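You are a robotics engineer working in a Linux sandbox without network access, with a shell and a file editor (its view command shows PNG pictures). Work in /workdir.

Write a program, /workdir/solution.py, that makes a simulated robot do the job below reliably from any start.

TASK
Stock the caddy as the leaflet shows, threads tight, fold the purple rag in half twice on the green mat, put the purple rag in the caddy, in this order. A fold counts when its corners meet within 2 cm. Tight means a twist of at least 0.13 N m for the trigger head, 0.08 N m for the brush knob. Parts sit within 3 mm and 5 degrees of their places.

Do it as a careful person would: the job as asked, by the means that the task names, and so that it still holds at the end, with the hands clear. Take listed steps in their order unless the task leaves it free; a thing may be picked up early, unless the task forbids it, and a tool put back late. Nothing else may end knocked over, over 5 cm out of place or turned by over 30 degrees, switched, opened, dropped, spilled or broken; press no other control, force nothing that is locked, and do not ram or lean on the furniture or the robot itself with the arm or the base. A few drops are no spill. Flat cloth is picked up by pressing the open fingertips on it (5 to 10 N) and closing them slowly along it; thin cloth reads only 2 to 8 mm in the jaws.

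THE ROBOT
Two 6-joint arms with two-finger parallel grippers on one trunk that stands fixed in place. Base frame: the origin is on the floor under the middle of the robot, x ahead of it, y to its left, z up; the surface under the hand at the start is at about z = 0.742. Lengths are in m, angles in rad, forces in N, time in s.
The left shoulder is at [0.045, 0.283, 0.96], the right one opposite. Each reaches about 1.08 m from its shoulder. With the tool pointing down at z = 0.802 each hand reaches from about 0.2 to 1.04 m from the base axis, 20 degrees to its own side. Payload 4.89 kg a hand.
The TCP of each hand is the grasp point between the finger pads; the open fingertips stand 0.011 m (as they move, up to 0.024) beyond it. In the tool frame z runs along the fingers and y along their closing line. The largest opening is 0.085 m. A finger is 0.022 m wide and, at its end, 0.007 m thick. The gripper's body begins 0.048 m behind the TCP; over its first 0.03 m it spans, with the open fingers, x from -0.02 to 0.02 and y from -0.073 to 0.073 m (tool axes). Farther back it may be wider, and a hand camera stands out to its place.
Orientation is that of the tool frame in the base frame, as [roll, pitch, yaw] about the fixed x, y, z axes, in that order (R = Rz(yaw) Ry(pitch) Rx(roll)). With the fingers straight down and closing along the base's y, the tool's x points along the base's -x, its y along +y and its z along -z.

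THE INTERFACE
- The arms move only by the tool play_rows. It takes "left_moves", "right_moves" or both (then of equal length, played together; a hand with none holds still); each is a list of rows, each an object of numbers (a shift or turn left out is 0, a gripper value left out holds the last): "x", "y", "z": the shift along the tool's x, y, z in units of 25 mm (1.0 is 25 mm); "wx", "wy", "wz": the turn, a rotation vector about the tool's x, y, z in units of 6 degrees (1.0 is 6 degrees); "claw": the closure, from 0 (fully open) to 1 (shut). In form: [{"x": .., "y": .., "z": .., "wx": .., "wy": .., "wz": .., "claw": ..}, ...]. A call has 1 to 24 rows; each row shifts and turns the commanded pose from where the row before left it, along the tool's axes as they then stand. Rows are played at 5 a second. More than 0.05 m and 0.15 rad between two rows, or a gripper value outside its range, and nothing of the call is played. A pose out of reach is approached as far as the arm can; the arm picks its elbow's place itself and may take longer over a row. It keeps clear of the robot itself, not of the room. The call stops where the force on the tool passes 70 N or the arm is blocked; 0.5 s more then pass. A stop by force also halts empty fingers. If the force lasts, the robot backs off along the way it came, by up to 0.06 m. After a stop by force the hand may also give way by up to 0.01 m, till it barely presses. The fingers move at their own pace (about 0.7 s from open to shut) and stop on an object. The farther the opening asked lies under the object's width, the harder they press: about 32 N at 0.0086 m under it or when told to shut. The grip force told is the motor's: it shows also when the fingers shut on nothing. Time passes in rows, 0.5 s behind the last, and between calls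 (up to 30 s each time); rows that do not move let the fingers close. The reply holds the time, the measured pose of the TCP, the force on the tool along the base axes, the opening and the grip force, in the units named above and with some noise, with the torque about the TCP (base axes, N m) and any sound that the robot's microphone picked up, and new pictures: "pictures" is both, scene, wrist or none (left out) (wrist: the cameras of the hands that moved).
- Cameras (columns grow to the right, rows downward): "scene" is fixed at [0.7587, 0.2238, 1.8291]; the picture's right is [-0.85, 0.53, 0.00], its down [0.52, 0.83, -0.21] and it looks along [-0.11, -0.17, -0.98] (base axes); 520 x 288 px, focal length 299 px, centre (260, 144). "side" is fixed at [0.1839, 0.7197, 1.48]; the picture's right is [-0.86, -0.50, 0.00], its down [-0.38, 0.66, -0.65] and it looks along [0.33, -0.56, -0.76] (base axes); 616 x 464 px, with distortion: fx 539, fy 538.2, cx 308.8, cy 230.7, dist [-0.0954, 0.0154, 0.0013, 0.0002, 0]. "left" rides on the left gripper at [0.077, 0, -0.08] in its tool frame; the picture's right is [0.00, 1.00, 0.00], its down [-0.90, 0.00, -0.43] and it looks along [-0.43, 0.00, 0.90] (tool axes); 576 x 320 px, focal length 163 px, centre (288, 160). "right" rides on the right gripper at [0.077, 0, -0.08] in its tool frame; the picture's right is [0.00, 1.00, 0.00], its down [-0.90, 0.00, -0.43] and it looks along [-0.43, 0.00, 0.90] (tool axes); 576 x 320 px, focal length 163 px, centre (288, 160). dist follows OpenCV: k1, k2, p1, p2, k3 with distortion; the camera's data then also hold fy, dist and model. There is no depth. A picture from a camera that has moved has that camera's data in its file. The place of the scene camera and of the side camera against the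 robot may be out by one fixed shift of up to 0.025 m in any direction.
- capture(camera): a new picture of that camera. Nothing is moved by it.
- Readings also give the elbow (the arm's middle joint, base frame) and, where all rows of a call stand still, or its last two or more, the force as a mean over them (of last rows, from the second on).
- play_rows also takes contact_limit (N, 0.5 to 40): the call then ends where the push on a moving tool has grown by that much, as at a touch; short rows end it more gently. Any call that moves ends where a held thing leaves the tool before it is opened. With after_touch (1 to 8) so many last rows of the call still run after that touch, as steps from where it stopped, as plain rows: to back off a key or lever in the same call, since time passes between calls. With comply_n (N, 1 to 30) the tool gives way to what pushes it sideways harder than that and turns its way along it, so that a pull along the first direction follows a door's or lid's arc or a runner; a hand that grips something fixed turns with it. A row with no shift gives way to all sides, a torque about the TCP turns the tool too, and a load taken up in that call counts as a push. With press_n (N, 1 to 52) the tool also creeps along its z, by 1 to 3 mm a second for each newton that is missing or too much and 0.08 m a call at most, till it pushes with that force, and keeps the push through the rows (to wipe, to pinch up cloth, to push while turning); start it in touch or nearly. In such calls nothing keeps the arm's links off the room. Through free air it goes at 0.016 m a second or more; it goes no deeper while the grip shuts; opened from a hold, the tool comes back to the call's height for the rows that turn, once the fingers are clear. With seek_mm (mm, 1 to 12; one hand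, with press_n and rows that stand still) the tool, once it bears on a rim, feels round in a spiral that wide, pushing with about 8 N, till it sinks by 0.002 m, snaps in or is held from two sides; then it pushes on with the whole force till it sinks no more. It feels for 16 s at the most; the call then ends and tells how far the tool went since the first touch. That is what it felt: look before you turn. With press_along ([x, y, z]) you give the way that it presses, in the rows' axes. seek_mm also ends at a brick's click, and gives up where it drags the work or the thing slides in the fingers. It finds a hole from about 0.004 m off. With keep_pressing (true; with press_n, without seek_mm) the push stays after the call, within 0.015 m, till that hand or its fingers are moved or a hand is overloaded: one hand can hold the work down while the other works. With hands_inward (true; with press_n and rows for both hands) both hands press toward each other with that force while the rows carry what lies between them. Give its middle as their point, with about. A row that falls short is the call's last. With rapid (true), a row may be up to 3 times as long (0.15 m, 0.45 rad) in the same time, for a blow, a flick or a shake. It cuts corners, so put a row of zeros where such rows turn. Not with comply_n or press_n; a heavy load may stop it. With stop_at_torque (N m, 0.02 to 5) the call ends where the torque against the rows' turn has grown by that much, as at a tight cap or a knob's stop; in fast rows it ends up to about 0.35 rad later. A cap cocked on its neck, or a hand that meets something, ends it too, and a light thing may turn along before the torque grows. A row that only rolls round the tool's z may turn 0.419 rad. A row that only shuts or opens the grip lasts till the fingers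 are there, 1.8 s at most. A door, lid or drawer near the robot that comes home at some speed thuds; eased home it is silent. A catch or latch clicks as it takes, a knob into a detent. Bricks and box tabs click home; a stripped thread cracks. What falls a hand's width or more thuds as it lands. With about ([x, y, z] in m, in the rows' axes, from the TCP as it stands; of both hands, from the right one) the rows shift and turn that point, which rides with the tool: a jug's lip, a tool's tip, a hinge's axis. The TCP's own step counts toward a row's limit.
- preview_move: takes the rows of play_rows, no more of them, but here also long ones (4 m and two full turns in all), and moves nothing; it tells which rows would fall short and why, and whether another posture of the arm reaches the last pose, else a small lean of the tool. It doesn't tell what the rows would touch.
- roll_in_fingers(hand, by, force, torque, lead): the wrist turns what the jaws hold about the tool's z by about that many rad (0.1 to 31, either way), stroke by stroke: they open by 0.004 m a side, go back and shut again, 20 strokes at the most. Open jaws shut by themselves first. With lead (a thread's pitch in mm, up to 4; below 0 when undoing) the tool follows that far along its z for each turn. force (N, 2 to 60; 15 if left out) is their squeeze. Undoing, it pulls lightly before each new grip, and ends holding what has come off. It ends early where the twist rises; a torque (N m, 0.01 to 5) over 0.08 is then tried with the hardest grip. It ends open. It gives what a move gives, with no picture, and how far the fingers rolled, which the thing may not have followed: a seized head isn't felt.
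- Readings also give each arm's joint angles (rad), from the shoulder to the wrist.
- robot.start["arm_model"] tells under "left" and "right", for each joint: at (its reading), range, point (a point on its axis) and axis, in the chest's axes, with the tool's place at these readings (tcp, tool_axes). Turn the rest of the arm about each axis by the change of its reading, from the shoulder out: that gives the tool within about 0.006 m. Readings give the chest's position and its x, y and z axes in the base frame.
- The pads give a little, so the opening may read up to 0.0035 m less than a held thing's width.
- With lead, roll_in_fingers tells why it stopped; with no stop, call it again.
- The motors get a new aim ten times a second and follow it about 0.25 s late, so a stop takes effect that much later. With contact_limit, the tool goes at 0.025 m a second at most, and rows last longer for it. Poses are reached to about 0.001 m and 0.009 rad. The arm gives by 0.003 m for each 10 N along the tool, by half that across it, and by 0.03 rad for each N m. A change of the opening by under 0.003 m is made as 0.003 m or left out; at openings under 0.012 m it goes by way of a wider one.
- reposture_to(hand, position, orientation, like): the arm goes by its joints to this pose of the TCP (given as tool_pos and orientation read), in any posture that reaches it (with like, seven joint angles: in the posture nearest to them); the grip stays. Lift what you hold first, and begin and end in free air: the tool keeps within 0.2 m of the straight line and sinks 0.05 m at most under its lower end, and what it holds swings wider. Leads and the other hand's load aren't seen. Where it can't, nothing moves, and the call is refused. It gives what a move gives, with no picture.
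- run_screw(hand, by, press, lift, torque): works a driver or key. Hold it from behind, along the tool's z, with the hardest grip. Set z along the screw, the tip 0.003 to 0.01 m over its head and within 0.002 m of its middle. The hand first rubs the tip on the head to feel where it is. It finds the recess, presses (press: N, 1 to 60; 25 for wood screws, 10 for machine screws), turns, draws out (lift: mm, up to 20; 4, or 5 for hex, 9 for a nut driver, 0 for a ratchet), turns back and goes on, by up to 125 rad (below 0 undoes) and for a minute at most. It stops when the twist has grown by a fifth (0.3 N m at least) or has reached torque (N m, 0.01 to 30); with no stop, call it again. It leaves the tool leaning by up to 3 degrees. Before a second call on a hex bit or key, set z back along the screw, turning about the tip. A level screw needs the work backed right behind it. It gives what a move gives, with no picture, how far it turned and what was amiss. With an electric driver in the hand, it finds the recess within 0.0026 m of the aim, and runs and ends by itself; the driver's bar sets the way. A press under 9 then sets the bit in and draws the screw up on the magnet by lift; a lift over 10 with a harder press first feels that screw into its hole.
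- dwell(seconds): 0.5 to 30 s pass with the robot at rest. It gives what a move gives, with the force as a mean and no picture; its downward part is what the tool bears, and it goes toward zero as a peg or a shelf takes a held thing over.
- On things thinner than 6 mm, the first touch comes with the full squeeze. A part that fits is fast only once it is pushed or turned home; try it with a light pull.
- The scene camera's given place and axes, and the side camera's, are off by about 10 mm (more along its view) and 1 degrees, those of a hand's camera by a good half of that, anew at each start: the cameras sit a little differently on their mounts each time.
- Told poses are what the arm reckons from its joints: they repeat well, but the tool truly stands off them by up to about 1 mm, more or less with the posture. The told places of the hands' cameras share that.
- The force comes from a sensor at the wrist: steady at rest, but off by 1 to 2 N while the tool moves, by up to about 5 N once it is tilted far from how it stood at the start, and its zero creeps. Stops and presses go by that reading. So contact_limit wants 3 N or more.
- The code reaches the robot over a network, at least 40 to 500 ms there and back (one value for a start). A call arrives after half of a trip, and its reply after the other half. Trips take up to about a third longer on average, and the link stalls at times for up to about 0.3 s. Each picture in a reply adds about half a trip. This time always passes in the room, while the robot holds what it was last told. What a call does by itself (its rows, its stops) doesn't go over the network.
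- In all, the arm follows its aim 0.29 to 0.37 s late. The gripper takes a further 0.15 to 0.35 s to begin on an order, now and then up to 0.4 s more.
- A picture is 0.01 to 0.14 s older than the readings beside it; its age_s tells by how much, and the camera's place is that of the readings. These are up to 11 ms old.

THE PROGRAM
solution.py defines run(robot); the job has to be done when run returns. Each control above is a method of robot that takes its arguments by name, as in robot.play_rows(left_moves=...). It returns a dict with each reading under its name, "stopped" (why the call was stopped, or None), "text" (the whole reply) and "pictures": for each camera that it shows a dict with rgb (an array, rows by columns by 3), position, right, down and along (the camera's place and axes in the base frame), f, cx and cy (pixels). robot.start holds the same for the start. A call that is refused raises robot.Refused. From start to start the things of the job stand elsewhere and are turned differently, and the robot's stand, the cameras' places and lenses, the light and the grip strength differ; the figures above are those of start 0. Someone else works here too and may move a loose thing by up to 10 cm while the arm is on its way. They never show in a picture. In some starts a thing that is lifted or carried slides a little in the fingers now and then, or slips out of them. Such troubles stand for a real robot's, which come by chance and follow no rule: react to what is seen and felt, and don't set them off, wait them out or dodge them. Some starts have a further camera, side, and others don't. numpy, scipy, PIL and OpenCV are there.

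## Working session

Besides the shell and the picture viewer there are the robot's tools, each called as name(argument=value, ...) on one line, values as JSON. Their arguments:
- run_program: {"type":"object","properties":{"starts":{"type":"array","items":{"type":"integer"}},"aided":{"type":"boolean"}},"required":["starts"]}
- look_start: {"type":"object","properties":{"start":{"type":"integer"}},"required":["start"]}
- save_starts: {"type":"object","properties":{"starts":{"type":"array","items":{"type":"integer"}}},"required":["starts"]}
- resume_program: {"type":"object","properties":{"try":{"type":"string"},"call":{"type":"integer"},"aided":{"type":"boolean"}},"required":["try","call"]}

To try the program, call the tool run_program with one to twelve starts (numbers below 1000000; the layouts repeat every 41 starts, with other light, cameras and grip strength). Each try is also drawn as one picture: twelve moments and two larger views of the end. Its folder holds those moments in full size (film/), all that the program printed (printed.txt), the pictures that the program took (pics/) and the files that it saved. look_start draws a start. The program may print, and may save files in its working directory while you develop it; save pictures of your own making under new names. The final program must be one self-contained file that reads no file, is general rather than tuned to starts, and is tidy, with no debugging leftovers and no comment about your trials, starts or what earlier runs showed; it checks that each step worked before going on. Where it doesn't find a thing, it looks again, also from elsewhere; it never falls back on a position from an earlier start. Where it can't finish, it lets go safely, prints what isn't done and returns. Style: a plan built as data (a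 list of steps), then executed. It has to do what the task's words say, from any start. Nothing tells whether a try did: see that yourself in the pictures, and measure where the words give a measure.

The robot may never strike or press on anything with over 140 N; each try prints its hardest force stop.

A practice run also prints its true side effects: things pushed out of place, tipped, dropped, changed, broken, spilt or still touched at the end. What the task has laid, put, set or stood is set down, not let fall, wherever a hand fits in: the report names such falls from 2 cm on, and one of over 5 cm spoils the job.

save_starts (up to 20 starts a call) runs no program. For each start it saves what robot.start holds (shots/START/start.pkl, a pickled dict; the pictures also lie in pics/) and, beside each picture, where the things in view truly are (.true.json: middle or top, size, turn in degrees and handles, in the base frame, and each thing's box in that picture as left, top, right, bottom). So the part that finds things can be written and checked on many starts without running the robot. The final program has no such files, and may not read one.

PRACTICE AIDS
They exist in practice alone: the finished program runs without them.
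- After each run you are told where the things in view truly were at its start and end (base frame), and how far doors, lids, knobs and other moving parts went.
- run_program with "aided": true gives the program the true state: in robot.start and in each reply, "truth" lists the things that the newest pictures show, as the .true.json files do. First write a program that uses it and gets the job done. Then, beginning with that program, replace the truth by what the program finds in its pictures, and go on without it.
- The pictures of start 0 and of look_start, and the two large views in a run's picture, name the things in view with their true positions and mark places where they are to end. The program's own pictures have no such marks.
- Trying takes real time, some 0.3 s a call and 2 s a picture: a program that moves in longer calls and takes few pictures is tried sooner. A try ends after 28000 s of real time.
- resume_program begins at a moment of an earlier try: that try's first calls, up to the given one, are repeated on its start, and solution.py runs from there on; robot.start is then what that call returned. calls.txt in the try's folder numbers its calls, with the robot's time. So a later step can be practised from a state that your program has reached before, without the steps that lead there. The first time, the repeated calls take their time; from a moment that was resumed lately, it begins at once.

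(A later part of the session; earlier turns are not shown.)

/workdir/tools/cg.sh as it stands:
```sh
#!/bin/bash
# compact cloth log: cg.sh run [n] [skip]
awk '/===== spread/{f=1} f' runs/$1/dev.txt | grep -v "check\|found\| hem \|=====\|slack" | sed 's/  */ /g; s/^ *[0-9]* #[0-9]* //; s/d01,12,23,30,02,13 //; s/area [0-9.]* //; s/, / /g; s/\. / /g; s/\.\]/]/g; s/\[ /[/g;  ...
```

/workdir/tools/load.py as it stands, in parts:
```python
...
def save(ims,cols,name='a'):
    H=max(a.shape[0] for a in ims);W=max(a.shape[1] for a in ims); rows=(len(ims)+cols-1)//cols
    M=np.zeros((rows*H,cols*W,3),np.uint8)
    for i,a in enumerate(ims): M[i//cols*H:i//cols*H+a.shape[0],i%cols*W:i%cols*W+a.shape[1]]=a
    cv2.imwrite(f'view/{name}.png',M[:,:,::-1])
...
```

```bash
cd /workdir; tools/cg.sh 031_start331 8; tail -5 runs/031_start331/dev.txt | cut -c1-200; ls runs/031_start331 runs/031_start331/pics | head -20; cat tools/t29.py; cat tools/rv.py
```

```text
v11 rag NONE open 0.39 top 24 [90 48 223 159 107 233] cz [2 13 2 2] | END real 1227 cpu 114
 966 #485 v273 TROUBLE the rag is not to be found
 966 #485 v273 ===== spread the rag on the mat
 984 #492 v276   found caddy n3 merit 0.61 [0.569 0.212 0.766] tilt 0 err [-1.4  0.5] yaw 0.5
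1128 #572 v326 TROUBLE the rag is not to be found
1132 #573 v326 END real 1227 cpu 114
runs/031_start331:
calls.txt
dev.txt
film
film.png
log.pkl
pics
printed.txt
solution.py

runs/031_start331/pics:
000_left.json
000_left.png
000_right.json
000_right.png
000_scene.json
000_scene.png
000_side.json
000_side.png
002_left.json
exec(open('tools/rv.py').read().split("if __name__")[0])
import json
b,V=rlog('025_start143',list(range(11))); views=[V[i] for i in range(10)]; c=np.array(V[9].truth['purple rag']['centre'])
bench0=Bench(b); bench0.mat=V[10].mat; bench0.things=V[10].things; O=rag_outline(bench0,sorted(views,key=lambda w:norm((w.pose.p-c)[:2]))[:2],LAYER); H=O.hems(); CL=bench0.mat.local(b.clutter)
def G(gs): return ' '.join('%s%d/%d~%d'%(g.arm.side[0],math.degrees(g.twist),round(180-math.degrees(g.poses[0].tilt)),round(g.cost*10)) for g in gs) if gs else 'NONE'
def setup(n):
    T={}
    for f in glob.glob(f'shots/{n}/pics/*.true.json'):
        d=json.load(open(f)); d=d['things'] if isinstance(d,dict) else d
        for t in d: T[t['name']+('_top' if 'top' in t else '')]=t
    t0=time.time(); bench=Bench(b); M=np.array(T['green mat_top']['top']); bench.mat=Pose(M).at_height(TABLE); bench.clutter=bench.mat(CL)
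    t=T['caddy']; R=yawed(math.radians(t['yaw'])); bench.things[rack]=Sighting(RACK,bench.mat.shifted([0,0.41,0]))
    for step in PLAN[1:9]: bench.seated[step.kind]=step.place
    bench.note(caddy,Sighting(CADDY,Pose(np.array(t['centre'])-R@CADDY.middle,R).at_height(TABLE)))
    d=(np.array(T['purple rag']['centre'])-c)*[1,1,0]; rag=Outline(O.points+d); rag.hems=lambda:[(l,[(p+d,a) for p,a in e]) for l,e in H]
    bench.rag=rag; return bench,rag,M,t
def one(n):
    t0=time.time(); bench,rag,M,t=setup(n); room=ClothRoom(bench); P=work_place(bench); m=P.p; g=Spread().choose(bench,room,sorted(rag.hems(),key=lambda h:-h[0])[:5],P)
    out='%2d mat %.2f %5.2f cad %.2f %4d place %5.2f %5.2f %2d | sp %s'%(n,*M[:2],t['centre'][1]-M[1],t['yaw'],*(m-M)[:2],math.degrees(P.yaw),G(g))
    flat=Outline.planned(P,.296,.276); room.rag=flat; g,tw,_=FIRST_FOLD.choose(room,b,-AHEAD); out+=' | f1 '+G(g)
    half=Outline.planned(P@Pose([-.07,0,0]),.15,.276); room.rag=half; g,tw2,_=SECOND_FOLD.choose(room,b,tw); out+=' | f2 %s %d'%(G(g),round(tw2[1]))
    bench.folds=[(tw,0),(tw2,0)]; q=Outline.planned((P@Pose([-.07,0,0])).shifted(tw2*.067),.15,.142)
    bench.rag=q
    try: out+=' | st '+G(PLAN[-1].choose(bench,q))
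    except Trouble: out+=' | st NONE'
    return out+' %.0fs'%(time.time()-t0)
from multiprocessing import Pool
for l in Pool(2).imap(one,[int(a) for a in sys.argv[1:]] or range(41),1): print(l,flush=True)
exec(open('tools/load.py').read())
def trace(*a): pass
KINDS={k.name:k for k in (caddy,rack,*PARTS)}
NAMES={'bottle':'square bottle','brush':'seat brush'}
def rlog(run,which=None):
    """views of a dev run; each with .load .things .truth; mounts = last ones"""
    run=run if run.startswith('runs/') else 'runs/'+run
    d=pickle.load(open(f'{run}/log.pkl','rb')); r=Rb(); r.start=d['start']; b=Body(r); out={}
    for e in d['items']: getattr(b,e['side']).mount=Pose(*e['mount'])
    for i,e in enumerate(d['items']):
        if which is not None and not (which(i,e) if callable(which) else i in which or i<2): continue
        b.readings.update(e['readings']); pic=e['pic']; pic['rgb']=cv2.imdecode(pic['jpg'],1)
        v=View(pic,getattr(b,e['side'])); v.rgb=pic['rgb']; v.truth=e['truth']; v.n=i; v.item=e; v.opening=v.arm.opening
        v.load=e['load'] and Sighting(KINDS[e['load'][0]].shape,v.tool@Pose(*e['load'][1:]))
        v.things={KINDS[k]:Sighting(KINDS[k].shape,Pose(*p)) for k,p in e['things'].items()}; v.mat=e['mat'] and Pose(*e['mat']); out[i]=v
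    b.clutter=d.get('clutter'); return b,out
def truepose(v):
    n=v.item['load'][0]; t=v.truth[NAMES.get(n,n)]; return Sighting(v.load.shape,v.load.pose.shifted(t['centre']-v.load.middle))
def label(im,text): cv2.putText(im,text,(3,12),0,.45,(255,255,255)); return im
if __name__=='__main__':
    # rv.py cols mode run:i,j ...   mode: load | true | all | raw | lab
    cols,mode=int(sys.argv[1]),sys.argv[2]; ims=[]
    for a in sys.argv[3:]:
        run,ids=a.split(':'); ids=[int(i) for i in ids.split(',')]; b,V=rlog(run,ids)
        for i in ids:
            v=V[i]
            if mode in('load','true'): ims.append(label(overlay(v,[truepose(v) if mode=='true' else v.load],v.tool([0,0,0.025]),(75,85),2.2),a.split(':')[0]+' %d'%i))
            else: ims.append(label(overlay(v,list(v.things.values()) if mode=='all' else [],None,(288,160),1.3 if cols<3 else 0.9,mode=='lab'),run+' %d'%i))
    save(ims,cols)
```

```bash
cd /workdir; export OMP_NUM_THREADS=1 OPENBLAS_NUM_THREADS=1; python tools/rv.py 2 raw 031_start331:8,9 && cp view/a.png view/b.png; python tools/rv.py 2 lab 031_start331:8,9; python -c "
from PIL import Image
a=Image.open('view/b.png');b=Image.open('view/a.png');c=Image.new('RGB',(a.width,a.height*2));c.paste(a,(0,0));c.paste(b,(0,a.height));c.save('view/a.png')"; cat src/40_vision.py | sed -n 1,110p
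```

```text
# ---------------------------------------------------------------- pictures

CAMERA = Pose([0.077, 0, -0.0806], np.array([[0, 1, 0], [-0.9028, 0, -0.43], [-0.43, 0, 0.9028]]).T)
MAT_TINT = np.array([-0.29, -0.11])
TABLE_LIGHT = 0.55
# Tints are log(red / green) and log(blue / green), less those of the mat in the same picture.
TINTS = {
    "mat": [(0, 0), (-0.05, -0.02), (0.05, 0.02)],
    "grey": [(0.26, 0.13), (0.26, 0.08), (0.22, 0.16), (0.2, 0.09)],
    "beige": [(0.33, -0.02), (0.32, 0.03)],
    "blue": [(-0.1, 0.4), (-0.3, 0.45), (-0.55, 0.5), (-0.05, 0.3)],
    "purple": [(0.44, 0.41), (0.35, 0.26), (0.55, 0.6)],
    "wood": [(0.44, -0.2), (0.52, -0.28), (0.5, -0.45), (0.4, -0.12)],
    "amber": [(0.71, -0.34), (0.68, -0.22), (0.62, -0.3)],
    "orange": [(0.92, -0.73), (0.85, -0.5), (1.1, -0.7), (0.9, -1.1)],
    "red": [(1.14, 0.0), (0.85, 0.08), (1.5, 0.0), (1.15, -0.2)],
    "green": [(-0.5, -0.18), (-0.25, -0.12), (-0.9, -0.25)],
}
COLOURS = [*TINTS, "white", "dark", "unseen"]
UNSEEN = COLOURS.index("unseen")


def colour_table(*names):
    return np.isin(COLOURS, names)


def tint_table():
    steps = (np.arange(256) - 128) / 64
    grid = np.stack(np.meshgrid(steps, steps, indexing="ij"), -1)
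    gaps = [np.min([np.linalg.norm(grid - tint, axis=-1) for tint in tints], axis=0) for tints in TINTS.values()]
    return np.argmin(gaps, axis=0).astype(np.uint8)


TINT_TABLE = tint_table()


def sample(image, uv):
    """The image's values at these pixel places."""
    flat = np.asarray(uv, np.float32).reshape(-1, 2)
    rows = np.resize(flat, (-(-len(flat) // 1024), 1024, 2))
    values = cv2.remap(image, rows, None, cv2.INTER_LINEAR, borderMode=cv2.BORDER_REPLICATE)
    return values.reshape(-1, *image.shape[2:])[:len(flat)].reshape(*uv.shape[:-1], *image.shape[2:])


def gripper_shape(opening):
    return gripper_at(round(opening / MM))


@functools.cache
def gripper_at(millimetres):
    """The gripper and the wrist in the tool frame: fingers, their links, palm, body, the box behind it, camera, wrist."""
    half, tip = millimetres / 2, finger_reach(millimetres * MM) / MM
    solids = []
    for sign in (-1, 1):
        def cut(width, inner, outer, z):
            return oblong(width, outer - inner, z, (0, sign * (inner + outer) / 2))
        solids += [Solid(cut(22, half, half + 7, tip), cut(22, half, half + 9, tip - 20), cut(24, half, half + 14, tip - 38)),
                   Solid(cut(28, half + 1, half + 17, tip - 38), cut(38, half + 2, half + 30, tip - 56),
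                         cut(40, 2, min(73, half + 48), -66), cut(40, 0, min(66, half + 50), -92))]
    return Shape(*solids, block(42, 76, -85, -48), block(42, 88, -105, -83), rod(78, -200, -96), block(32, 38, -124, -80, (-45, 0)),
                 block(50, 30, -120, -88, (56, 0)), block(38, 32, -108, -72, (84, 0)), rod(84, -300, -200))


class View:
    """A picture with its camera, and the colour name of each pixel."""

    def __init__(self, picture, arm=None):
        self.arm, self.focal = arm, picture["f"]
        self.centre = np.array([picture["cx"], picture["cy"]]) - 0.5
        axes = np.array([picture[name] for name in ("right", "down", "along")]).T
        self.told = Pose(picture["position"], Rotation.from_matrix(axes).as_matrix())
        rgb = np.asarray(picture["rgb"], np.float32)
        self.size = np.array(rgb.shape[1::-1])
        self.name_colours(rgb)
        self.image = cv2.GaussianBlur(rgb, (0, 0), 0.6) / self.brightness
        self.labels[:3] = self.labels[-3:] = self.labels[:, :3] = self.labels[:, -3:] = UNSEEN
        if arm:
            self.tool = arm.pose
            self.labels[self.robot_outline()] = UNSEEN

    def robot_outline(self):
        """The pixels that show the hand's own fingers or the other arm."""
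        arm, other = self.arm, self.arm.body.other(self.arm)
        hidden = self.silhouette(gripper_shape(arm.opening), arm.pose, 6, 5) | self.silhouette(gripper_shape(other.opening), other.pose, 4)
        limbs = other.kin.limbs(other.pose) - self.pose.p
        rays = self.rays(np.stack(np.meshgrid(*[np.arange(2, side, 4) for side in self.size]), -1))
        covered = (rays @ limbs.T > np.sqrt(np.maximum((limbs ** 2).sum(1) - LIMB_RADIUS ** 2, 0))).any(-1)
        return hidden | (cv2.resize(covered.astype(np.uint8), self.size.tolist(), interpolation=cv2.INTER_NEAREST) > 0)

    def without_load(self):
        """This view, with what the hand holds blanked out."""
        load = self.arm.load
        if load and load.kind:
            self.labels[self.silhouette(load.kind.shape, self.tool @ load.pose, 5)] = UNSEEN
        return self

    def name_colours(self, rgb):
        logs = np.log(cv2.GaussianBlur(rgb, (0, 0), 0.8) + 4)
        tint, light = logs[..., ::2] - logs[..., 1:2], logs.mean(-1)
        cast, level = self.arm.cast if self.arm else (MAT_TINT, 4.5)
        for radius in (0.13, 0.08, 0.05):
            near = (np.linalg.norm(tint - cast, axis=-1) < radius) & (light > 3.7)
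            if near.mean() > 0.02:
                cast, level = np.median(tint[near], axis=0), np.median(light[near])
        if self.arm:
            self.arm.cast = cast, level
        self.tint, self.light, self.brightness = tint - cast, light - level, math.exp(level)
        index = np.clip(self.tint * 64 + 128.5, 0, 255).astype(int)
        self.labels = TINT_TABLE[index[..., 0], index[..., 1]]
        self.labels[self.mask("grey", "beige", "purple") & (self.light < -0.25) & (self.tint[..., 1] < 0.3)] = COLOURS.index("dark")
```

View /workdir/view/a.png

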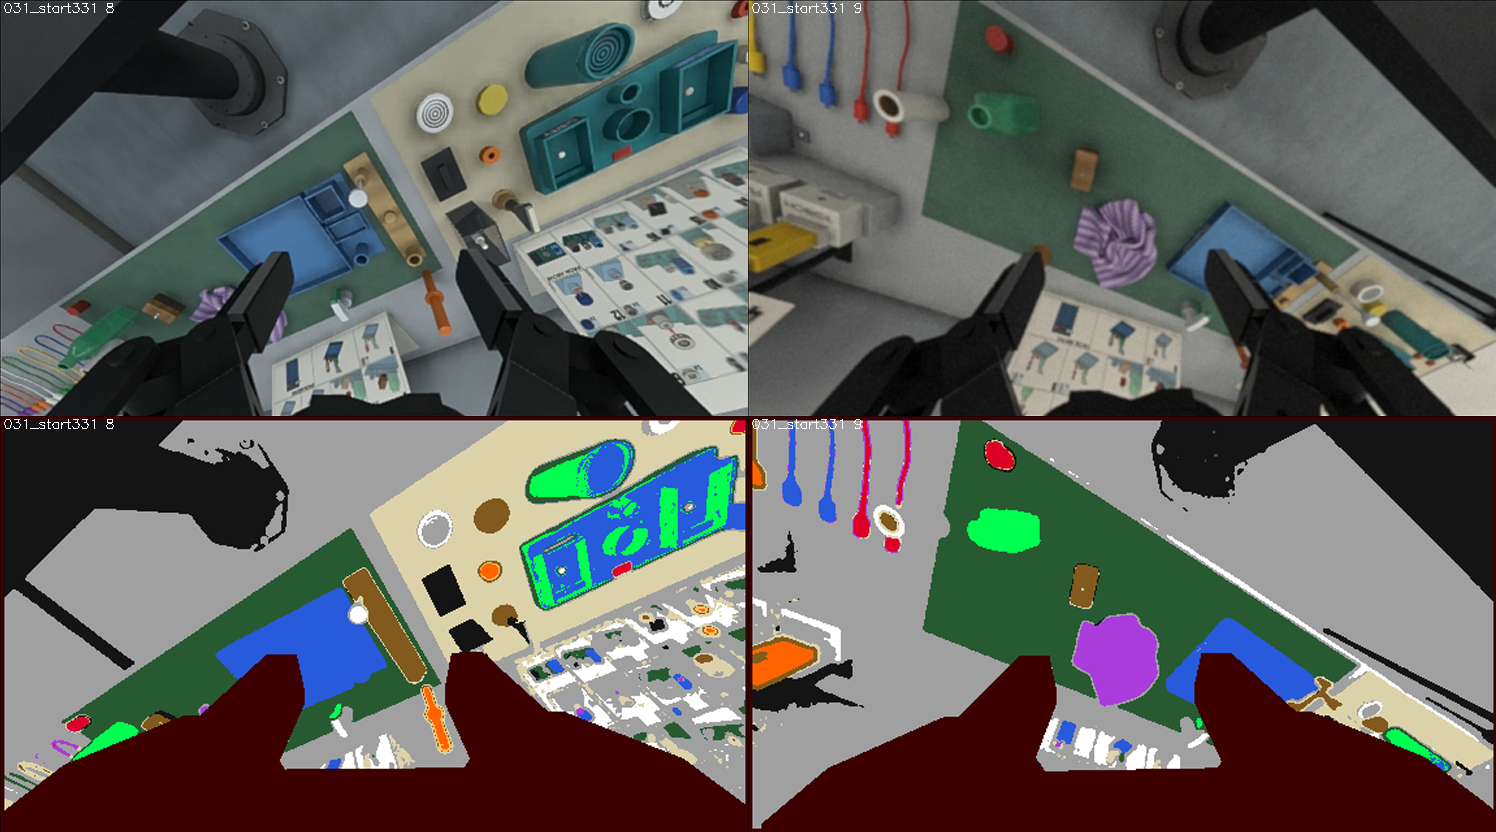

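```bash
cd /workdir; export OMP_NUM_THREADS=1 OPENBLAS_NUM_THREADS=1; head -40 runs/031_start331/dev.txt | cut -c1-170;  python tools/rv.py 2 lab 031_start331:10,11,12,13 && cp view/a.png view/b.png; python tools/rv.py 2 raw 031_start331:10,11; python -c "
from PIL import Image
a=Image.open('view/b.png');b=Image.open('view/a.png');c=Image.new('RGB',(a.width,a.height+b.height));c.paste(b,(0,0));c.paste(a,(0,b.height));c.resize((c.width*3//4,c.height*3//4)).save('view/a.png')"; cat src/50_bench.py
```

```text
   0 #0 v-1 ===== look over the bench
  26 #16 v9   found caddy n10 merit 0.56 [0.568 0.211 0.766] tilt 0 err [-2.4 -0.8] yaw 1.5
  26 #16 v9   found caddy n10 merit 0.59 [0.568 0.212 0.766] tilt 0 err [-1.7 -0.3] yaw 1.1
  26 #16 v9   found rack n10 merit 0.70 [0.599 0.4   0.774] tilt 0 
  26 #16 v9   found bottle n10 merit 0.65 [ 0.507 -0.338  0.806] tilt 0 err [ 0.1 -0.7 -0.4] tilt 0/0
  26 #16 v9   found roller handle n10 merit 0.71 [0.788 0.4   0.817] tilt 0 err [-1.1  1.3 -0.8] tilt 0/0
  26 #16 v9   found roll cover n10 merit 0.64 [ 0.771 -0.21   0.78 ] tilt 0 err [ 0.7 -0.6 -0.2] tilt 0/0
  26 #16 v9   found brush n10 merit 0.63 [ 0.54  -0.207  0.765] tilt 0 err [ 0.3 -0.9  0.3] tilt 0/0
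  26 #16 v9   found brush knob n10 merit 0.70 [ 0.43  -0.392  0.755] tilt 0 err [ 1.  -0.5 -0.3] tilt 0/0
  26 #16 v9   found dip tube n10 merit 0.64 [0.499 0.399 0.814] tilt 0 err [-0.8 -0.6 -0. ] tilt 0/0
  26 #16 v9   found trigger head n10 merit 0.60 [0.733 0.196 0.775] tilt 0 err [-1.1  1.4 -0. ] tilt 0/0
  26 #16 v9   found lint roll n10 merit 0.46 [ 0.886 -0.149  0.771] tilt 87 err [314.9 317.8  -9.4] tilt 87/5
  26 #16 v9 ===== clear
  72 #23 v9 SOUND heard: thud
  94 #31 v9 SOUND heard: thud, thud
 118 #38 v9 SOUND heard: thud
 137 #45 v9 STOPPED stopped in row 10 (right hand): the held thing left the tool; the commanded pose is now the measured one
 166 #54 v9 ===== spread the rag on the mat
 170 #57 v11 rag NONE open 0.39 top 24 d01,12,23,30,02,13 [90, 48, 223, 159, 107, 233] cz [ 2. 13.  2.  2.]
 312 #137 v61 TROUBLE the rag is not to be found
 312 #137 v61 ===== spread the rag on the mat
 330 #144 v64   found caddy n3 merit 0.60 [0.569 0.212 0.766] tilt 0 err [-1.3  0.4] yaw 0.5
 477 #224 v114 TROUBLE the rag is not to be found
 477 #224 v114 ===== spread the rag on the mat
 495 #231 v117   found caddy n3 merit 0.60 [0.569 0.212 0.766] tilt 0 err [-1.3  0.4] yaw 0.5
 642 #311 v167 TROUBLE the rag is not to be found
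 642 #311 v167 ===== spread the rag on the mat
 661 #318 v170   found caddy n3 merit 0.60 [0.569 0.212 0.766] tilt 0 err [-1.4  0.5] yaw 0.5
 804 #398 v220 TROUBLE the rag is not to be found
 804 #398 v220 ===== spread the rag on the mat
 822 #405 v223   found caddy n3 merit 0.61 [0.569 0.212 0.766] tilt 0 err [-1.4  0.5] yaw 0.5
 966 #485 v273 TROUBLE the rag is not to be found
 966 #485 v273 ===== spread the rag on the mat
 984 #492 v276   found caddy n3 merit 0.61 [0.569 0.212 0.766] tilt 0 err [-1.4  0.5] yaw 0.5
1128 #572 v326 TROUBLE the rag is not to be found
1132 #573 v326 END real 1227 cpu 114
# ---------------------------------------------------------------- what is known of the bench

# Where the left and the right hand look from: x and y from the middle of the mat, and the camera's bearing.
SURVEY = (((-0.08, 0.14, 0), (-0.08, -0.42, 0)), ((0.14, 0.16, 100), (0.14, -0.42, -100)), ((0.17, 0.46, 155), (0.12, -0.12, -155)),
          ((0.02, 0.52, -120), (0.02, -0.1, 120)), ((-0.12, 0.45, -30), (-0.12, -0.15, 30)))
IN_PLACE = (0.002, 0.002, 0.002, 0.02, 0.02, 0.02)
IN_SEAT = (0.003, 0.003, 0.003, 0.05, 0.05, 0.1)


class Bench:
    """The mat, each thing as last seen, the parts seated in the caddy, the clutter, grips that missed, the rag's folds and each step's troubles."""

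    def __init__(self, body):
        self.body, self.things, self.seated, self.misses, self.folds = body, {}, {}, [], []
        self.mat = self.clutter = self.rag = None
        self.troubles = Counter()

    def others(self, kind=None):
        return [thing for other, thing in self.things.items() if other is not kind]

    def note(self, kind, sighting):
        """Keep a sighting; doubtful ones in the same space are dropped, and the seated parts go with the caddy."""
        for other in PARTS:
            rival = self.things.get(other)
            if rival and not kind.flat and rival.merit < min(SURE, sighting.merit):
                if (kind.shape.depth(sighting.pose.local(rival.pose(other.shape.skin))) < -0.002).mean() > 0.03:
                    del self.things[other]
        self.things[kind] = sighting
        for part, place in self.seated.items():
            self.things[part] = Sighting(part.shape, self.things[caddy].pose @ place)

    def tour(self, lift=0.0):
        """Pictures of the whole bench, by both hands, from all round."""
        views = []
        for stops in SURVEY:
            goals = {}
            for arm, (x, y, facing) in zip(self.body.arms, stops):
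                pose = arm.kin.pulled_in(Pose(self.mat([x, y, 0.32 + lift]), fingers_down(math.radians(facing))), 0.015)
                goals[arm] = pose if arm.kin.reaches(pose) else arm.kin.upright(pose.p, arm.kin.solve(pose)[1] * 0.9)
            self.body.travel(goals)
            views += [arm.look() for arm in self.body.arms]
        return views

    def calibrate(self):
        """Find the mat and the caddy, and with them how the cameras sit on the hands; then find all else."""
        arms, pictures = self.body.arms, self.body.robot.start["pictures"]
        first = [View(pictures[arm.side], arm) for arm in arms] + [View(pictures["scene"])]
        self.mat = locate_flat(first, green_mat, range(-20, 21, 4))
        views = self.tour()
        mat = Sighting(MAT, self.mat)
        fit(views, [mat], (12, 8, 5), by_colour=True, arms=arms)
        box = self.recognise(views, caddy)
        fit(views, [mat, box], (6, 4), by_colour=True, arms=arms)
        box = best_fit(views, caddy, [box.pose])
        fit(views, [mat, box], arms=arms)
        self.mat = mat.pose
        self.take_stock(views)
        if self.things[caddy].merit < LIKELY:
            raise Trouble("the caddy is not to be seen")
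        fit(views, [mat, *(thing for thing in self.things.values() if thing.merit > SURE)], (2, 1.5, 1.5), arms=arms)
        self.clutter = clutter(views, self.mat, self.others())
        self.rag = rag_outline(self, views, LAYER)

    def recognise(self, views, kind):
        """The best fit of a thing to these views, wherever it is."""
        hints = [self.things[kind].pose] if kind in self.things else []
        if kind.flat:
            return best_fit(views, kind, [*hints, locate_flat(views, kind, range(0, 180, 4))], self.others(kind))
        if kind is tube and rack in self.things:
            hints.append(self.things[rack].pose @ TUBE_HOLDER)
        best = search(views, kind, self.mat, self.others(kind), hints)
        if kind.ends_alike and hints and kind.gap(best.pose @ end_for_end(kind.shape), hints[0]) < 0.02:
            best.pose = best.pose @ end_for_end(kind.shape)
        return best

    def take_stock(self, views):
        """Find all loose things that these views don't show where they were."""
        for kind in (caddy, rack, *PARTS):
            if kind not in self.seated:
                found = refine(views, kind, self.things[kind].pose, self.others(kind)) if kind in self.things else None
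                if not found or found.merit < SURE:
                    found = self.recognise(views, kind)
                if found.merit > LIKELY or kind is caddy:
                    self.note(kind, found)
                else:
                    self.things.pop(kind, None)

    def handiest(self, point):
        """The arm that is over this point already, else the one whose shoulder is nearer to it."""
        over = [arm for arm in self.body.arms if norm((arm.pose.p - point)[:2]) < 0.08]
        return over[0] if over else self.body.nearest(point)

    def look_round(self, arm, point):
        """Three pictures from round a point, with the hand above everything."""
        self.body.park(self.body.other(arm))
        views, first = [], math.copysign(2.0, arm.roll)
        for roll in (first, 0.0, -first):
            over = arm.aloft(arm.kin.upright(point, roll))
            arm.travel(arm.kin.upright(over([0.02, 0, 0]), roll))
            views.append(arm.look().without_load())
        return views

    def examine(self, kind):
        """Find a thing afresh from close by; if it isn't there, look over the whole bench for it."""
        for attempt in range(4):
            if kind in self.things:
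                point = self.things[kind].middle
                found = self.recognise(self.look_round(self.handiest(point), point), kind)
                if found.merit > SURE - 0.04 * attempt:
                    self.note(kind, found)
                    if norm(found.middle - point) < 0.06:
                        return found
                    continue
            self.take_stock(self.tour(-0.025 * (attempt % 3)))
        raise Trouble(f"the {kind.name} is not to be found")

    def shows(self, view, kind):
        """Whether this one picture bears out the pose of a part."""
        known = self.things[kind].pose
        here = refine([view], kind, known, self.others(kind), (2, 1.5), IN_PLACE)
        return here.score > 0.48 and kind.gap(here.pose, known) < 0.005

    def caddy_moved(self, view):
        """Whether this picture shows the caddy elsewhere than it was; if so, that is noted."""
        known = self.things[caddy].pose
        here = refine([view], caddy, known, self.others(caddy), (2, 1.5))
        found = max(here, self.recognise([view], caddy), key=lambda sighting: sighting.score - 0.05 * (sighting is not here))
        moved = found.merit > LIKELY and caddy.gap(found.pose, known) > 0.004
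        if moved:
            self.note(caddy, found)
        return moved

    def see_caddy(self, point):
        """Find the caddy afresh in pictures from round a point of it; gives the pictures."""
        views = self.look_round(self.handiest(point), point)
        box = self.recognise(views, caddy)
        if box.merit > LIKELY:
            self.note(caddy, box)
        return views

    def is_seated(self, kind, place):
        """Look at the caddy from close by, and tell whether this part sits at its place in it."""
        views = self.see_caddy(self.things[caddy].pose(place.p))
        wanted = self.things[caddy].pose @ place
        found = refine(views, kind, wanted, self.others(kind), play=IN_SEAT)
        self.things[kind] = found
        return found.merit > LIKELY and kind.gap(found.pose, wanted) < 0.005


class Survey:
    """The first step: find the mat and all that stands on and round it."""

    def __str__(self):
        return "look over the bench"

    def do(self, bench):
        bench.calibrate()

    def recover(self, bench):
        for arm in bench.body.arms:
            arm.mount = Pose()
        bench.things.clear()
```

View /workdir/view/a.png

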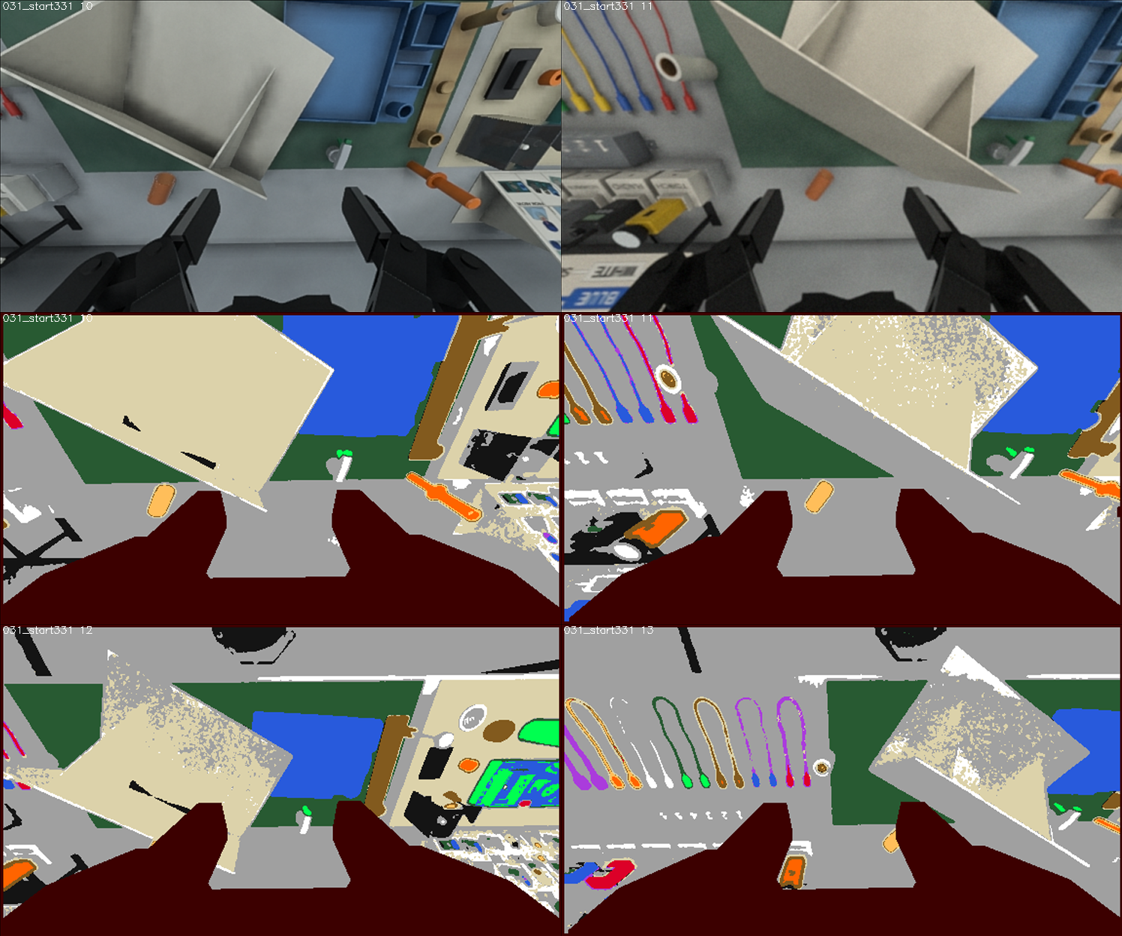

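```bash
cd /workdir; for s in 358 337 340 341; do echo "== $s"; tools/cg.sh 031_start$s 60 | grep -v "TRIAL" | sed 's/left tw[-0-9]* ln[0-9]* c[0-9.]* at/L/; s/right tw[-0-9]* ln[0-9]* c[0-9.]* at/R/; s/pinch //g' | cut -c1-150 | awk '/ fold /{c++} c>=1' | head -22; done
```

```text
== 358
v15 fold [-1 0.016 0 ] L [0.761 -0.005] R [0.764 -0.252] | l w 6.1 dz 2.0 | r w 5.0 dz 4.3 | drag -23 -12 | drag -12 -12
v19 rag [0.57 -0.111] open 0.51 top 14 [275 10 270 10 269 276] cz [3 2 10 13] | m [147 146 275 277] [146 272] 0.978
v21 rag [0.57 -0.112] open 0.51 top 14 [275 10 270 10 269 276] cz [3 2 10 13] | m [150 146 275 276] [146 272] 0.975
v21 fold [0.048 0.999 -0 ] R [0.535 -0.234] | r w 8.6 dz 3.6 | drag 1 0
v24 rag [0.575 -0.043] open 0.27 top 29 [21 14 10 5 14 16] cz [2 21 16 7] | m [141 137 152 150] [138 148] 0.968 | patted
v27 rag [0.574 -0.042] open 0.27 top 29 [17 12 9 5 13 13] cz [2 18 15 7] | m [141 134 153 151] [138 148] 0.979 | l w 12.2 dz 4.8
v32 rag [0.574 -0.046] open 0.22 top 43 [27 11 14 12 26 16] cz [5 31 30 16] | m [108 132 144 147] [138 148] 0.996
v35 rag [0.571 -0.043] open 0.22 top 43 [27 11 14 12 26 16] cz [5 31 30 16]
v37 rag [0.574 -0.045] open 0.22 top 43 [27 11 14 12 26 16] cz [5 31 30 16]
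v37 stow L [0.523 0.007] left tw0 ln0 c0.0 at [0.672 0.304] | l w 11.9 dz -0.2
v41 rag [0.607 0.338] open 0.23 top 47 [28 13 16 17 23 18] cz [7 28 23 10] | m [160 153 144 126] [142 142] 0.975 | patted | STOWED 21/23 [7 7 14 18] [
v44 rag [0.616 0.34 ] open 0.23 top 44 [23 11 14 18 18 11] cz [7 18 14 7] | m [161 159 162 132] [276 292] 1.017 
v44 spread [0.619 -0.132] 0.00 NONE | l w 10.8 dz 9.5
v46 rag [0.715 -0.178] open 0.19 top 55 [16 15 12 6 18 13] cz [2 9 15 4]
v48 rag [0.713 -0.18 ] open 0.19 top 55 [16 15 12 6 18 13] cz [2 9 15 4] | m [131 155 94 123] [276 292] 0.942 
v48 spread [0.619 -0.132] 0.00 NONE | l w 14.4 dz 18.4
v50 rag [0.503 -0.171] open 0.22 top 43 [19 19 10 10 18 18] cz [2 6 13 4]
v52 rag [0.507 -0.169] open 0.22 top 43 [19 19 10 10 18 18] cz [2 6 13 4] | m [134 136 130 136] [276 292] 0.958 
v52 spread [0.619 -0.132] 0.00 NONE | l w 8.3 dz 13.2
v54 rag [0.712 -0.145] open 0.23 top 59 [133 13 56 75 130 62] cz [8 5 10 5]
v56 rag [0.698 -0.151] open 0.23 top 59 [133 13 56 75 130 62] cz [8 5 10 5] | m [132 74 159 169] [276 292] 1.048 
v56 TROUBLE the rag doesn't lie flat
== 337
v17 fold [-1 -0.01 0 ] L [0.846 -0.004] R [0.845 -0.259] | l w 8.4 dz 2.9 | r w 8.0 dz 3.6 | drag -12 -4
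v21 rag [0.655 -0.131] open 0.55 top 18 [274 21 277 24 277 275] cz [7 8 2 6] | m [160 160 278 278] [148 277] 0.991
v21 TROUBLE the corners don't meet
v23 rag [0.656 -0.131] open 0.55 top 18 [274 21 277 24 277 275] cz [7 8 2 6] | m [162 160 276 278] [276 292] 0.992 
v23 spread [0.708 -0.13] -0.00 L [0.723 -0.012] R [0.719 -0.253] | l w 10.7 dz 4.4 | r w 11.1 dz 4.6
v25 rag [0.769 -0.132] open 0.56 top 16 [278 35 276 35 280 278] cz [7 6 3 6] | m [163 163 274 277] [276 292] 0.99 
v27 spread [0.708 -0.13] -0.00 L [0.843 -0.016] R [0.833 -0.252] | l w 6.7 dz 5.3 | r w 10.7 dz 4.4
v29 rag [0.777 -0.125] open 0.57 top 19 [279 39 276 44 283 277] cz [6 6 3 7]
v31 rag [0.777 -0.126] open 0.57 top 19 [279 39 276 44 283 277] cz [6 6 3 7] | m [166 166 276 278] [276 292] 0.979 
v31 spread [0.708 -0.13] -0.00 L [0.847 -0.005] R [0.848 -0.246] | l w 6.1 dz 4.5 | r w 10.7 dz 4.4
v33 rag [0.776 -0.128] open 0.57 top 18 [279 38 275 54 287 273] cz [6 6 3 7]
v35 rag [0.775 -0.128] open 0.57 top 18 [279 38 275 54 287 273] cz [6 6 3 7] | m [174 166 274 278] [276 292] 0.978 
v35 TROUBLE the rag doesn't lie flat
v40 rag [0.775 -0.128] open 0.57 top 18 [279 38 275 54 287 273] cz [6 6 3 7] | m [174 164 278 276] [276 292] 0.979 
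v40 spread [0.708 -0.13] -0.00 L [0.703 -0.01 ] R [0.71 -0.251] | l w 8.4 dz 1.7 | r w 7.1 dz 3.9
v42 rag [0.779 -0.133] open 0.55 top 28 [260 33 277 135 273 278] cz [6 2 14 9]
v44 rag [0.777 -0.135] open 0.55 top 28 [260 33 277 135 273 278] cz [6 2 14 9] | m [146 156 276 278] [276 292] 1.04 
v44 spread [0.708 -0.13] -0.00 L [0.845 -0.01 ] R [0.843 -0.25 ] | l w 3.2 dz 1.9 | r w 6.1 dz 3.6
v46 rag [0.712 -0.137] open 1.0 top 13 [278 289 271 296 397 407] cz [2 2 13 4] | m [301 296 274 278] [276 292] 0.984 
v48 rag [0.711 -0.138] open 1.0 top 13 [278 289 271 296 397 407] cz [2 2 13 4] | m [299 298 273 280] [276 292] 0.982 
v48 fold [-0.997 -0.077 0 ] L [0.83 -0 ] R [0.846 -0.249] | l w 6.7 dz 1.9 | r w 8.8 dz 4.8 | drag -22 -8 | drag -8 0
v52 rag [0.64 -0.139] open 0.52 top 16 [277 17 272 22 279 272] cz [2 2 3 6] | m [152 157 277 277] [149 276] 0.978
== 340
v15 fold [-1 -0.026 0 ] L [0.706 -0.02 ] R [0.708 -0.274] | l w 3.2 dz 3.5 | r w 5.3 dz 2.8 | drag -20 -6 | drag -10 -5
v19 rag [0.507 -0.148] open 0.5 top 17 [276 9 269 10 271 274] cz [3 3 2 13] | m [147 152 278 282] [148 279] 0.99 | m [145 150 277 281] [148 279] 0.998
v21 fold [0.033 0.999 -0 ] R [0.474 -0.274] | r w 8.5 dz 3.0 | drag -2 0
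v24 rag [0.505 -0.082] open 0.27 top 30 [25 18 11 7 17 22] cz [3 23 18 7] | m [142 142 154 148] [139 148] 0.982 | patted
v27 rag [0.506 -0.083] open 0.27 top 29 [20 14 10 7 16 17] cz [3 18 17 7] | m [142 138 156 150] [139 148] 0.983 | r w 9.5 dz 4.4
v38 rag [0.508 -0.082] open 0.23 top 46 [35 14 18 14 30 25] cz [8 42 34 20]
v40 rag [0.512 -0.082] open 0.23 top 46 [35 14 18 14 30 25] cz [8 42 34 20]
v40 stow R [0.45 -0.042] right tw0 ln0 c0.0 at [0.605 0.18 ] | r w 9.5 dz 0.6
v44 rag [0.544 0.22 ] open 0.23 top 53 [35 12 23 11 30 28] cz [13 47 39 23] | m [161 164 142 132] [142 142] 0.933 | patted | STOWED 17/33 [10 19 33 40
v47 rag [0.554 0.222] open 0.23 top 48 [32 11 21 9 28 25] cz [10 40 33 19] | m [151 162 155 146] [276 292] 0.963 
v47 spread [0.568 -0.15] 3.87e-05 NONE | l w 12.0 dz 5.8
v49 rag [0.672 -0.21 ] open 0.2 top 47 [31 10 22 15 28 29] cz [6 12 13 16]
v51 rag [0.669 -0.209] open 0.2 top 47 [31 10 22 15 28 29] cz [6 12 13 16] | m [130 152 106 142] [276 292] 0.934 
v51 spread [0.568 -0.15] 3.87e-05 L [0.695 -0.139] R [0.643 -0.28 ] | l w 8.0 dz 11.2 | r w 8.5 dz 10.5
v53 rag [0.666 -0.215] open 0.33 top 52 [180 94 69 61 104 162] cz [2 2 3 2]
v55 rag [0.66 -0.21] open 0.33 top 52 [180 94 69 61 104 162] cz [2 2 3 2] | m [195 229 131 122] [276 292] 1.018 
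v55 spread [0.568 -0.15] 3.87e-05 L [0.738 -0.148] R [0.606 -0.291] | l w 6.5 dz 4.3 | r w 6.5 dz 2.6
v57 rag [0.623 -0.151] open 0.56 top 34 [265 62 253 60 270 260] cz [2 8 12 34] | m [177 166 265 259] [276 292] 1.006 
v59 TROUBLE the rag doesn't lie flat
v64 rag [0.622 -0.152] open 0.56 top 34 [265 62 253 60 270 260] cz [2 8 12 34] | m [179 164 268 257] [276 292] 1.006 
v64 spread [0.568 -0.15] 3.87e-05 L [0.547 -0.038] R [0.563 -0.257] | l w 5.5 dz 2.3 | r w 7.3 dz 4.9
v66 rag [0.574 -0.156] open 0.83 top 30 [242 297 270 213 317 393] cz [2 2 2 9] | m [300 300 273 209] [276 292] 0.941 
== 341
v15 fold [-1 -0.012 0 ] L [0.712 -0.029] R [0.714 -0.275] | l w 3.7 dz 2.5 | r w 6.8 dz 3.7 | drag -18 -4 | drag -12 -6
v19 rag [0.516 -0.152] open 0.51 top 17 [275 6 272 13 273 274] cz [4 3 8 17] | m [148 148 277 280] [148 274] 0.98
v21 rag [0.516 -0.153] open 0.51 top 17 [275 6 272 13 273 274] cz [4 3 8 17] | m [149 148 276 279] [148 274] 0.986
v21 fold [0.021 1 -0 ] R [0.485 -0.277] | r w 8.1 dz 4.3 | drag -2 2
v24 rag [0.515 -0.083] open 0.26 top 26 [22 14 4 6 10 17] cz [4 20 14 10] | m [142 136 150 148] [139 148] 0.978 | patted
v27 rag [0.516 -0.083] open 0.26 top 26 [20 13 5 6 11 16] cz [4 17 15 10] | m [142 138 152 148] [139 148] 0.974 | r w 6.8 dz 0.3
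v38 rag [0.524 -0.08 ] open 0.23 top 40 [16 11 7 8 8 17] cz [3 12 10 10]
v40 rag [0.525 -0.082] open 0.23 top 40 [16 11 7 8 8 17] cz [3 12 10 10]
v40 stow R [0.463 -0.045] right tw0 ln0 c0.0 at [0.53 0.24] | r w 11.2 dz 0.5
v44 rag [0.475 0.291] open 0.23 top 48 [17 9 7 10 11 15] cz [8 21 18 18] | m [147 171 136 122] [142 142] 0.968
v44 TROUBLE the rag doesn't lie folded in the caddy
v46 rag [0.481 0.292] open 0.23 top 48 [17 9 7 10 11 15] cz [8 21 18 18] | m [148 164 152 139] [276 292] 0.996 
v46 spread [0.568 -0.16] 0.00 NONE | l w 12.1 dz 10.6
v48 rag [0.679 -0.189] open 0.18 top 53 [31 15 19 8 19 32] cz [17 27 26 25]
v50 rag [0.662 -0.19 ] open 0.18 top 53 [31 15 19 8 19 32] cz [17 27 26 25] | m [79 122 153 129] [276 292] 0.995 
v50 spread [0.568 -0.16] 0.00 NONE | l w 9.6 dz 17.6
v52 rag [0.652 -0.187] open 0.21 top 44 [50 23 26 3 27 48] cz [8 3 3 11]
v54 rag [0.649 -0.186] open 0.21 top 44 [50 23 26 3 27 48] cz [8 3 3 11] | m [133 133 136 114] [276 292] 0.923 
v54 spread [0.568 -0.16] 0.00 NONE | l w 8.4 dz 11.1
v56 rag [0.631 -0.167] open 0.4 top 44 [178 42 142 47 186 131] cz [3 2 4 3]
v58 rag [0.629 -0.168] open 0.4 top 44 [178 42 142 47 186 131] cz [3 2 4 3] | m [198 273 125 139] [276 292] 1.038 
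v58 TROUBLE the rag doesn't lie flat
```

```bash
cd /workdir; export OMP_NUM_THREADS=1 OPENBLAS_NUM_THREADS=1; grep -h "TRIAL\|STOWED" runs/031*/dev.txt | sed 's/  */ /g' | cut -c1-150; cat dev/x4.py; python tools/t49.py 31 12
```

```text
 355 #123 v30 TRIAL V26 r w 8.8 8.8 | before 15 hang 35 after 10/11 [2, 6, 10, 12] off -6 -4 span [114. 131. 142. 153.]
 454 #160 v42 STOWED 10/12 [7, 10, 14, 17] [ 5. -53.]
 774 #269 v69 TRIAL V35 r w 12.5 12.5 | before 17 hang 15 after 17/23 [4, 15, 17, 21] off -2 -1 span [123. 132. 145. 155.]
 873 #306 v81 STOWED 32/32 [7, 7, 8, 10] [ 9. -46.]
 370 #121 v30 TRIAL V35 r w 9.5 9.5 | before 15 hang 38 after 15/33 [7, 21, 30, 39] off -3 -7 span [133. 130. 143. 151.]
 416 #139 v35 TRIAL V26 r w 8.8 8.5 | before 15 hang 44 after 15/35 [8, 20, 34, 42] off -5 -4 span [123. 132. 142. 153.]
 518 #173 v45 STOWED 17/33 [10, 19, 33, 40] [ 0. -44.]
 358 #127 v30 TRIAL V26 r w 6.8 6.8 | before 16 hang 31 after 21/25 [2, 10, 10, 15] off -5 -11 span [140. 133. 139. 151.]
 402 #144 v35 TRIAL V30 r w 8.7 8.7 | before 21 hang 18 after 17/17 [3, 10, 10, 12] off -7 -6 span [122. 131. 137. 151.]
 322 #123 v30 TRIAL V30 r w 9.2 9.2 | before 12 hang 23 after 26/26 [9, 16, 16, 18] off -7 -14 span [137. 131. 148. 155.]
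 726 #267 v70 TRIAL V26 r w 7.9 7.9 | before 18 hang 38 after 24/31 [2, 5, 7, 22] off -4 12 span [120. 142. 148. 152.]
 826 #306 v82 STOWED 29/29 [9, 13, 13, 14] [ 18. -55.]
 396 #150 v34 TRIAL V26 l w 8.7 8.7 | before 13 hang 22 after 12/16 [2, 6, 11, 15] off -6 -6 span [122. 134. 148. 150.]
 435 #167 v39 TRIAL V30 l w 10.8 10.8 | before 12 hang 26 after 15/19 [2, 5, 9, 13] off -6 -3 span [118. 130. 143. 153.]
 401 #143 v32 TRIAL V26 r w 8.4 8.4 | before 23 hang 24 after 26/26 [2, 6, 7, 8] off -3 13 span [132. 137. 143. 157.]
 327 #122 v30 TRIAL V30 r w 11.6 11.6 | before 13 hang 28 after 9/23 [20, 25, 35, 42] off -7 -5 span [117. 129. 134. 150.]
 775 #292 v77 TRIAL V26 r w 8.7 8.7 | before 17 hang 16 after 30/32 [2, 9, 11, 13] off -7 7 span [138. 136. 142. 154.]
 869 #330 v89 STOWED 16/18 [7, 8, 9, 16] [ -6. -37.]
 346 #125 v30 TRIAL V35 l w 12.2 11.9 | before 13 hang 28 after 11/27 [5, 16, 30, 31] off -1 3 span [108. 132. 144. 147.]
 432 #160 v42 STOWED 21/23 [7, 7, 14, 18] [ 11. -29.]


def corner_state():
    C=np.array(D.T['purple rag']['own_corners']); d=C[:,None]-C[None]
    return np.linalg.norm(d[...,:2],axis=2).max()*1000,np.linalg.norm(d,axis=2).max()*1000,np.sort((C[:,2]-TABLE)*1000).round().astype(int).tolist(),C
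def trial(bench,rag,depth):
    body=bench.body; room=ClothRoom(bench); step=replace(PLAN[-1],depth=depth); real=bench.things[caddy]; rated=[]
    front,edge=(rag.axis(t) for t,_ in bench.folds); R=yawed(bearing(front+edge)-math.pi/4)
    bench.things[caddy]=Sighting(CADDY,Pose(D.home-R@np.array(step.middle),R)); a,b=step.ways(bench,rag,0); bench.things[caddy]=real
    for arm,tw in itertools.product(body.arms,HALF_TURNS):
        g=room.gestures(arm,a,FULL_OPENING,[tw])+room.gestures(arm,b,0.055,[tw])
        if len(g)==2: rated.append((awkwardness(g),g))
    if not rated: trace('TRIAL','V%d'%(depth*1000),'NOWAY'); return
    taking,laying_in=min(rated,key=lambda r:r[0])[1]; arm=taking.arm; h0,s0,z0,C0=corner_state()
    try:
        pinch(body,[taking],FULL_OPENING,least=0.004); w=arm.opening*1000; perform(body,[taking],1); w2=arm.opening*1000
        arm.look(); hang=corner_state(); perform(body,[laying_in]); release(body,[arm],0.055)
    except Trouble as t:
        trace('TRIAL','V%d'%(depth*1000),'LOST',t); arm.load=None; release(body,[arm],0.05); return
    rag=look_at_rag(bench,4); h1,s1,z1,C1=corner_state(); g=unit(front+edge); off=(rag.middle-D.home)*1000
    trace('TRIAL','V%d'%(depth*1000),arm.side[0],'w %.1f %.1f | before %.0f hang %.0f after %.0f/%.0f'%(w,w2,h0,hang[1],h1,s1),z1,'off %.0f %.0f'%(off@g,off@np.cross(UP,g)),'span',(rag.spans(edge)*1000).round().ravel())
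def dev_plan(bench):
    globals()['CAP']=1800
    if main_carry(bench,[PLAN[0],Clear()]): return []
    D.n=int(bench.mat.p[0]*1e5)%3
    while time.time()-D.t0<1400:
        try:
            bench.troubles.clear()
            if main_carry(bench,CLOTH[:3]): break
            D.home=bench.rag.middle
            for _ in range(2):
                rag=look_at_rag(bench,4); D.n+=1
                if corner_state()[0]>24 or not lies_folded(bench,rag,2,0.007) or time.time()-D.t0>1550: break
                trial(bench,rag,(0.026,0.03,0.035)[D.n%3])
            if corner_state()[0]<35:
                trace('=====',PLAN[-1]); ok=globals()['lies_folded']; globals()['lies_folded']=lambda *a,**k:True
                try: PLAN[-1].do(bench)
                finally: globals()['lies_folded']=ok
                trace('STOWED %.0f/%.0f'%corner_state()[:2],corner_state()[2],(bench.things[caddy].pose.local(bench.rag.middle)[:2]*1000).round())
        except Trouble as t:
            trace('TROUBLE',t); free_hands(bench)
    return []
1   1 31_355    1    1   -1    1 | ex  -1   0   2   1 | L 149 275
1   4 31_346   -1   -2   -4   -1 | ex   2  -1   8   7 | L 148 271
1   4 31_328   -4   -3   -1    2 | ex  -1  -1   3   3 | L 149 275
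1   4 31_341   -4   -3   -2    1 | ex   0   0   3   6 | L 148 274
1   5 31_346   -3   -3   -1    4 | ex   1  -3  -4   0 | L 149 278
1   5 31_347   -5   -3   -3    3 | ex   0   0   4   4 | L 148 274
1   6 31_341    6   -3   -2    3 | ex   1  -2   1   1 | L 148 276
1   6 31_358   -3    1   -6   -1 | ex   1   0   3   5 | L 146 272
1   8 31_348   -8   -8   -4   -1 | ex  -1  -1   1   5 | L 149 277
1   9 31_355   -3   -8   -4    5 | ex   2  -2   4   2 | L 146 274
1   9 31_340    8    4   -5    2 | ex  -1   4  -1   3 | L 148 279
1  10 31_328   -4   -9   -2    6 | ex   1   0   1   3 | L 149 278
1  12 31_348   -9  -12   -2    1 | ex   2   2   2   6 | L 150 276
1  13 31_358  -12   -3   -6    1 | ex   2  -2   3  -2 | L 147 273
1  14 31_337   -9  -14   -9   -2 | ex  -1   1   4   2 | L 149 276
1  22 31_337   17   21    1    5 | ex   3   8   1   1 | L 149 276
1  24 31_337  -21  -24   -2    1 | ex  12  12   1   1 | L 148 277
2  11 31_346    0    2   -9    1    5    7 | ex   2  -2   3   3 | L 137 148
2  12 31_347   -3    0  -11    1    0    5 | ex   1  -3  -1   1 | L 139 149
2  13 31_358    1    4   -8    3   -2    4 | ex   3  -1   4   2 | L 138 148
2  13 31_355   -1    0  -13    2    4   -1 | ex   2  -3   1  -2 | L 139 149
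2  16 31_328   -3   -3  -15    1    2    6 | ex   0  -2   2   3 | L 141 149
2  16 31_341   -2   -2  -15    0    2    6 | ex   3  -3   2   0 | L 139 148
2  16 31_328   -6   -1  -16    0    2    5 | ex   5   0   0   2 | L 139 151
2  17 31_355   -6   -4  -17    1    2    1 | ex   3   1  -1  -1 | L 139 147
2  17 31_348    1    4   -9   -9   -8    4 | ex   0  -4   6   8 | L 140 148
2  17 31_337    3   -1   -8  -14   -7    0 | ex  -2  -4   5   1 | L 140 149
2  17 31_340   -3   -2  -16    6    9   -3 | ex   3   3   6   0 | L 139 148
2  18 31_346   -3   14    4   -1    6    6 | ex   5   4   3   5 | L 137 147
2  23 31_348    0   -1  -15  -12   -3    6 | ex   1  -3   2   2 | L 139 150
```

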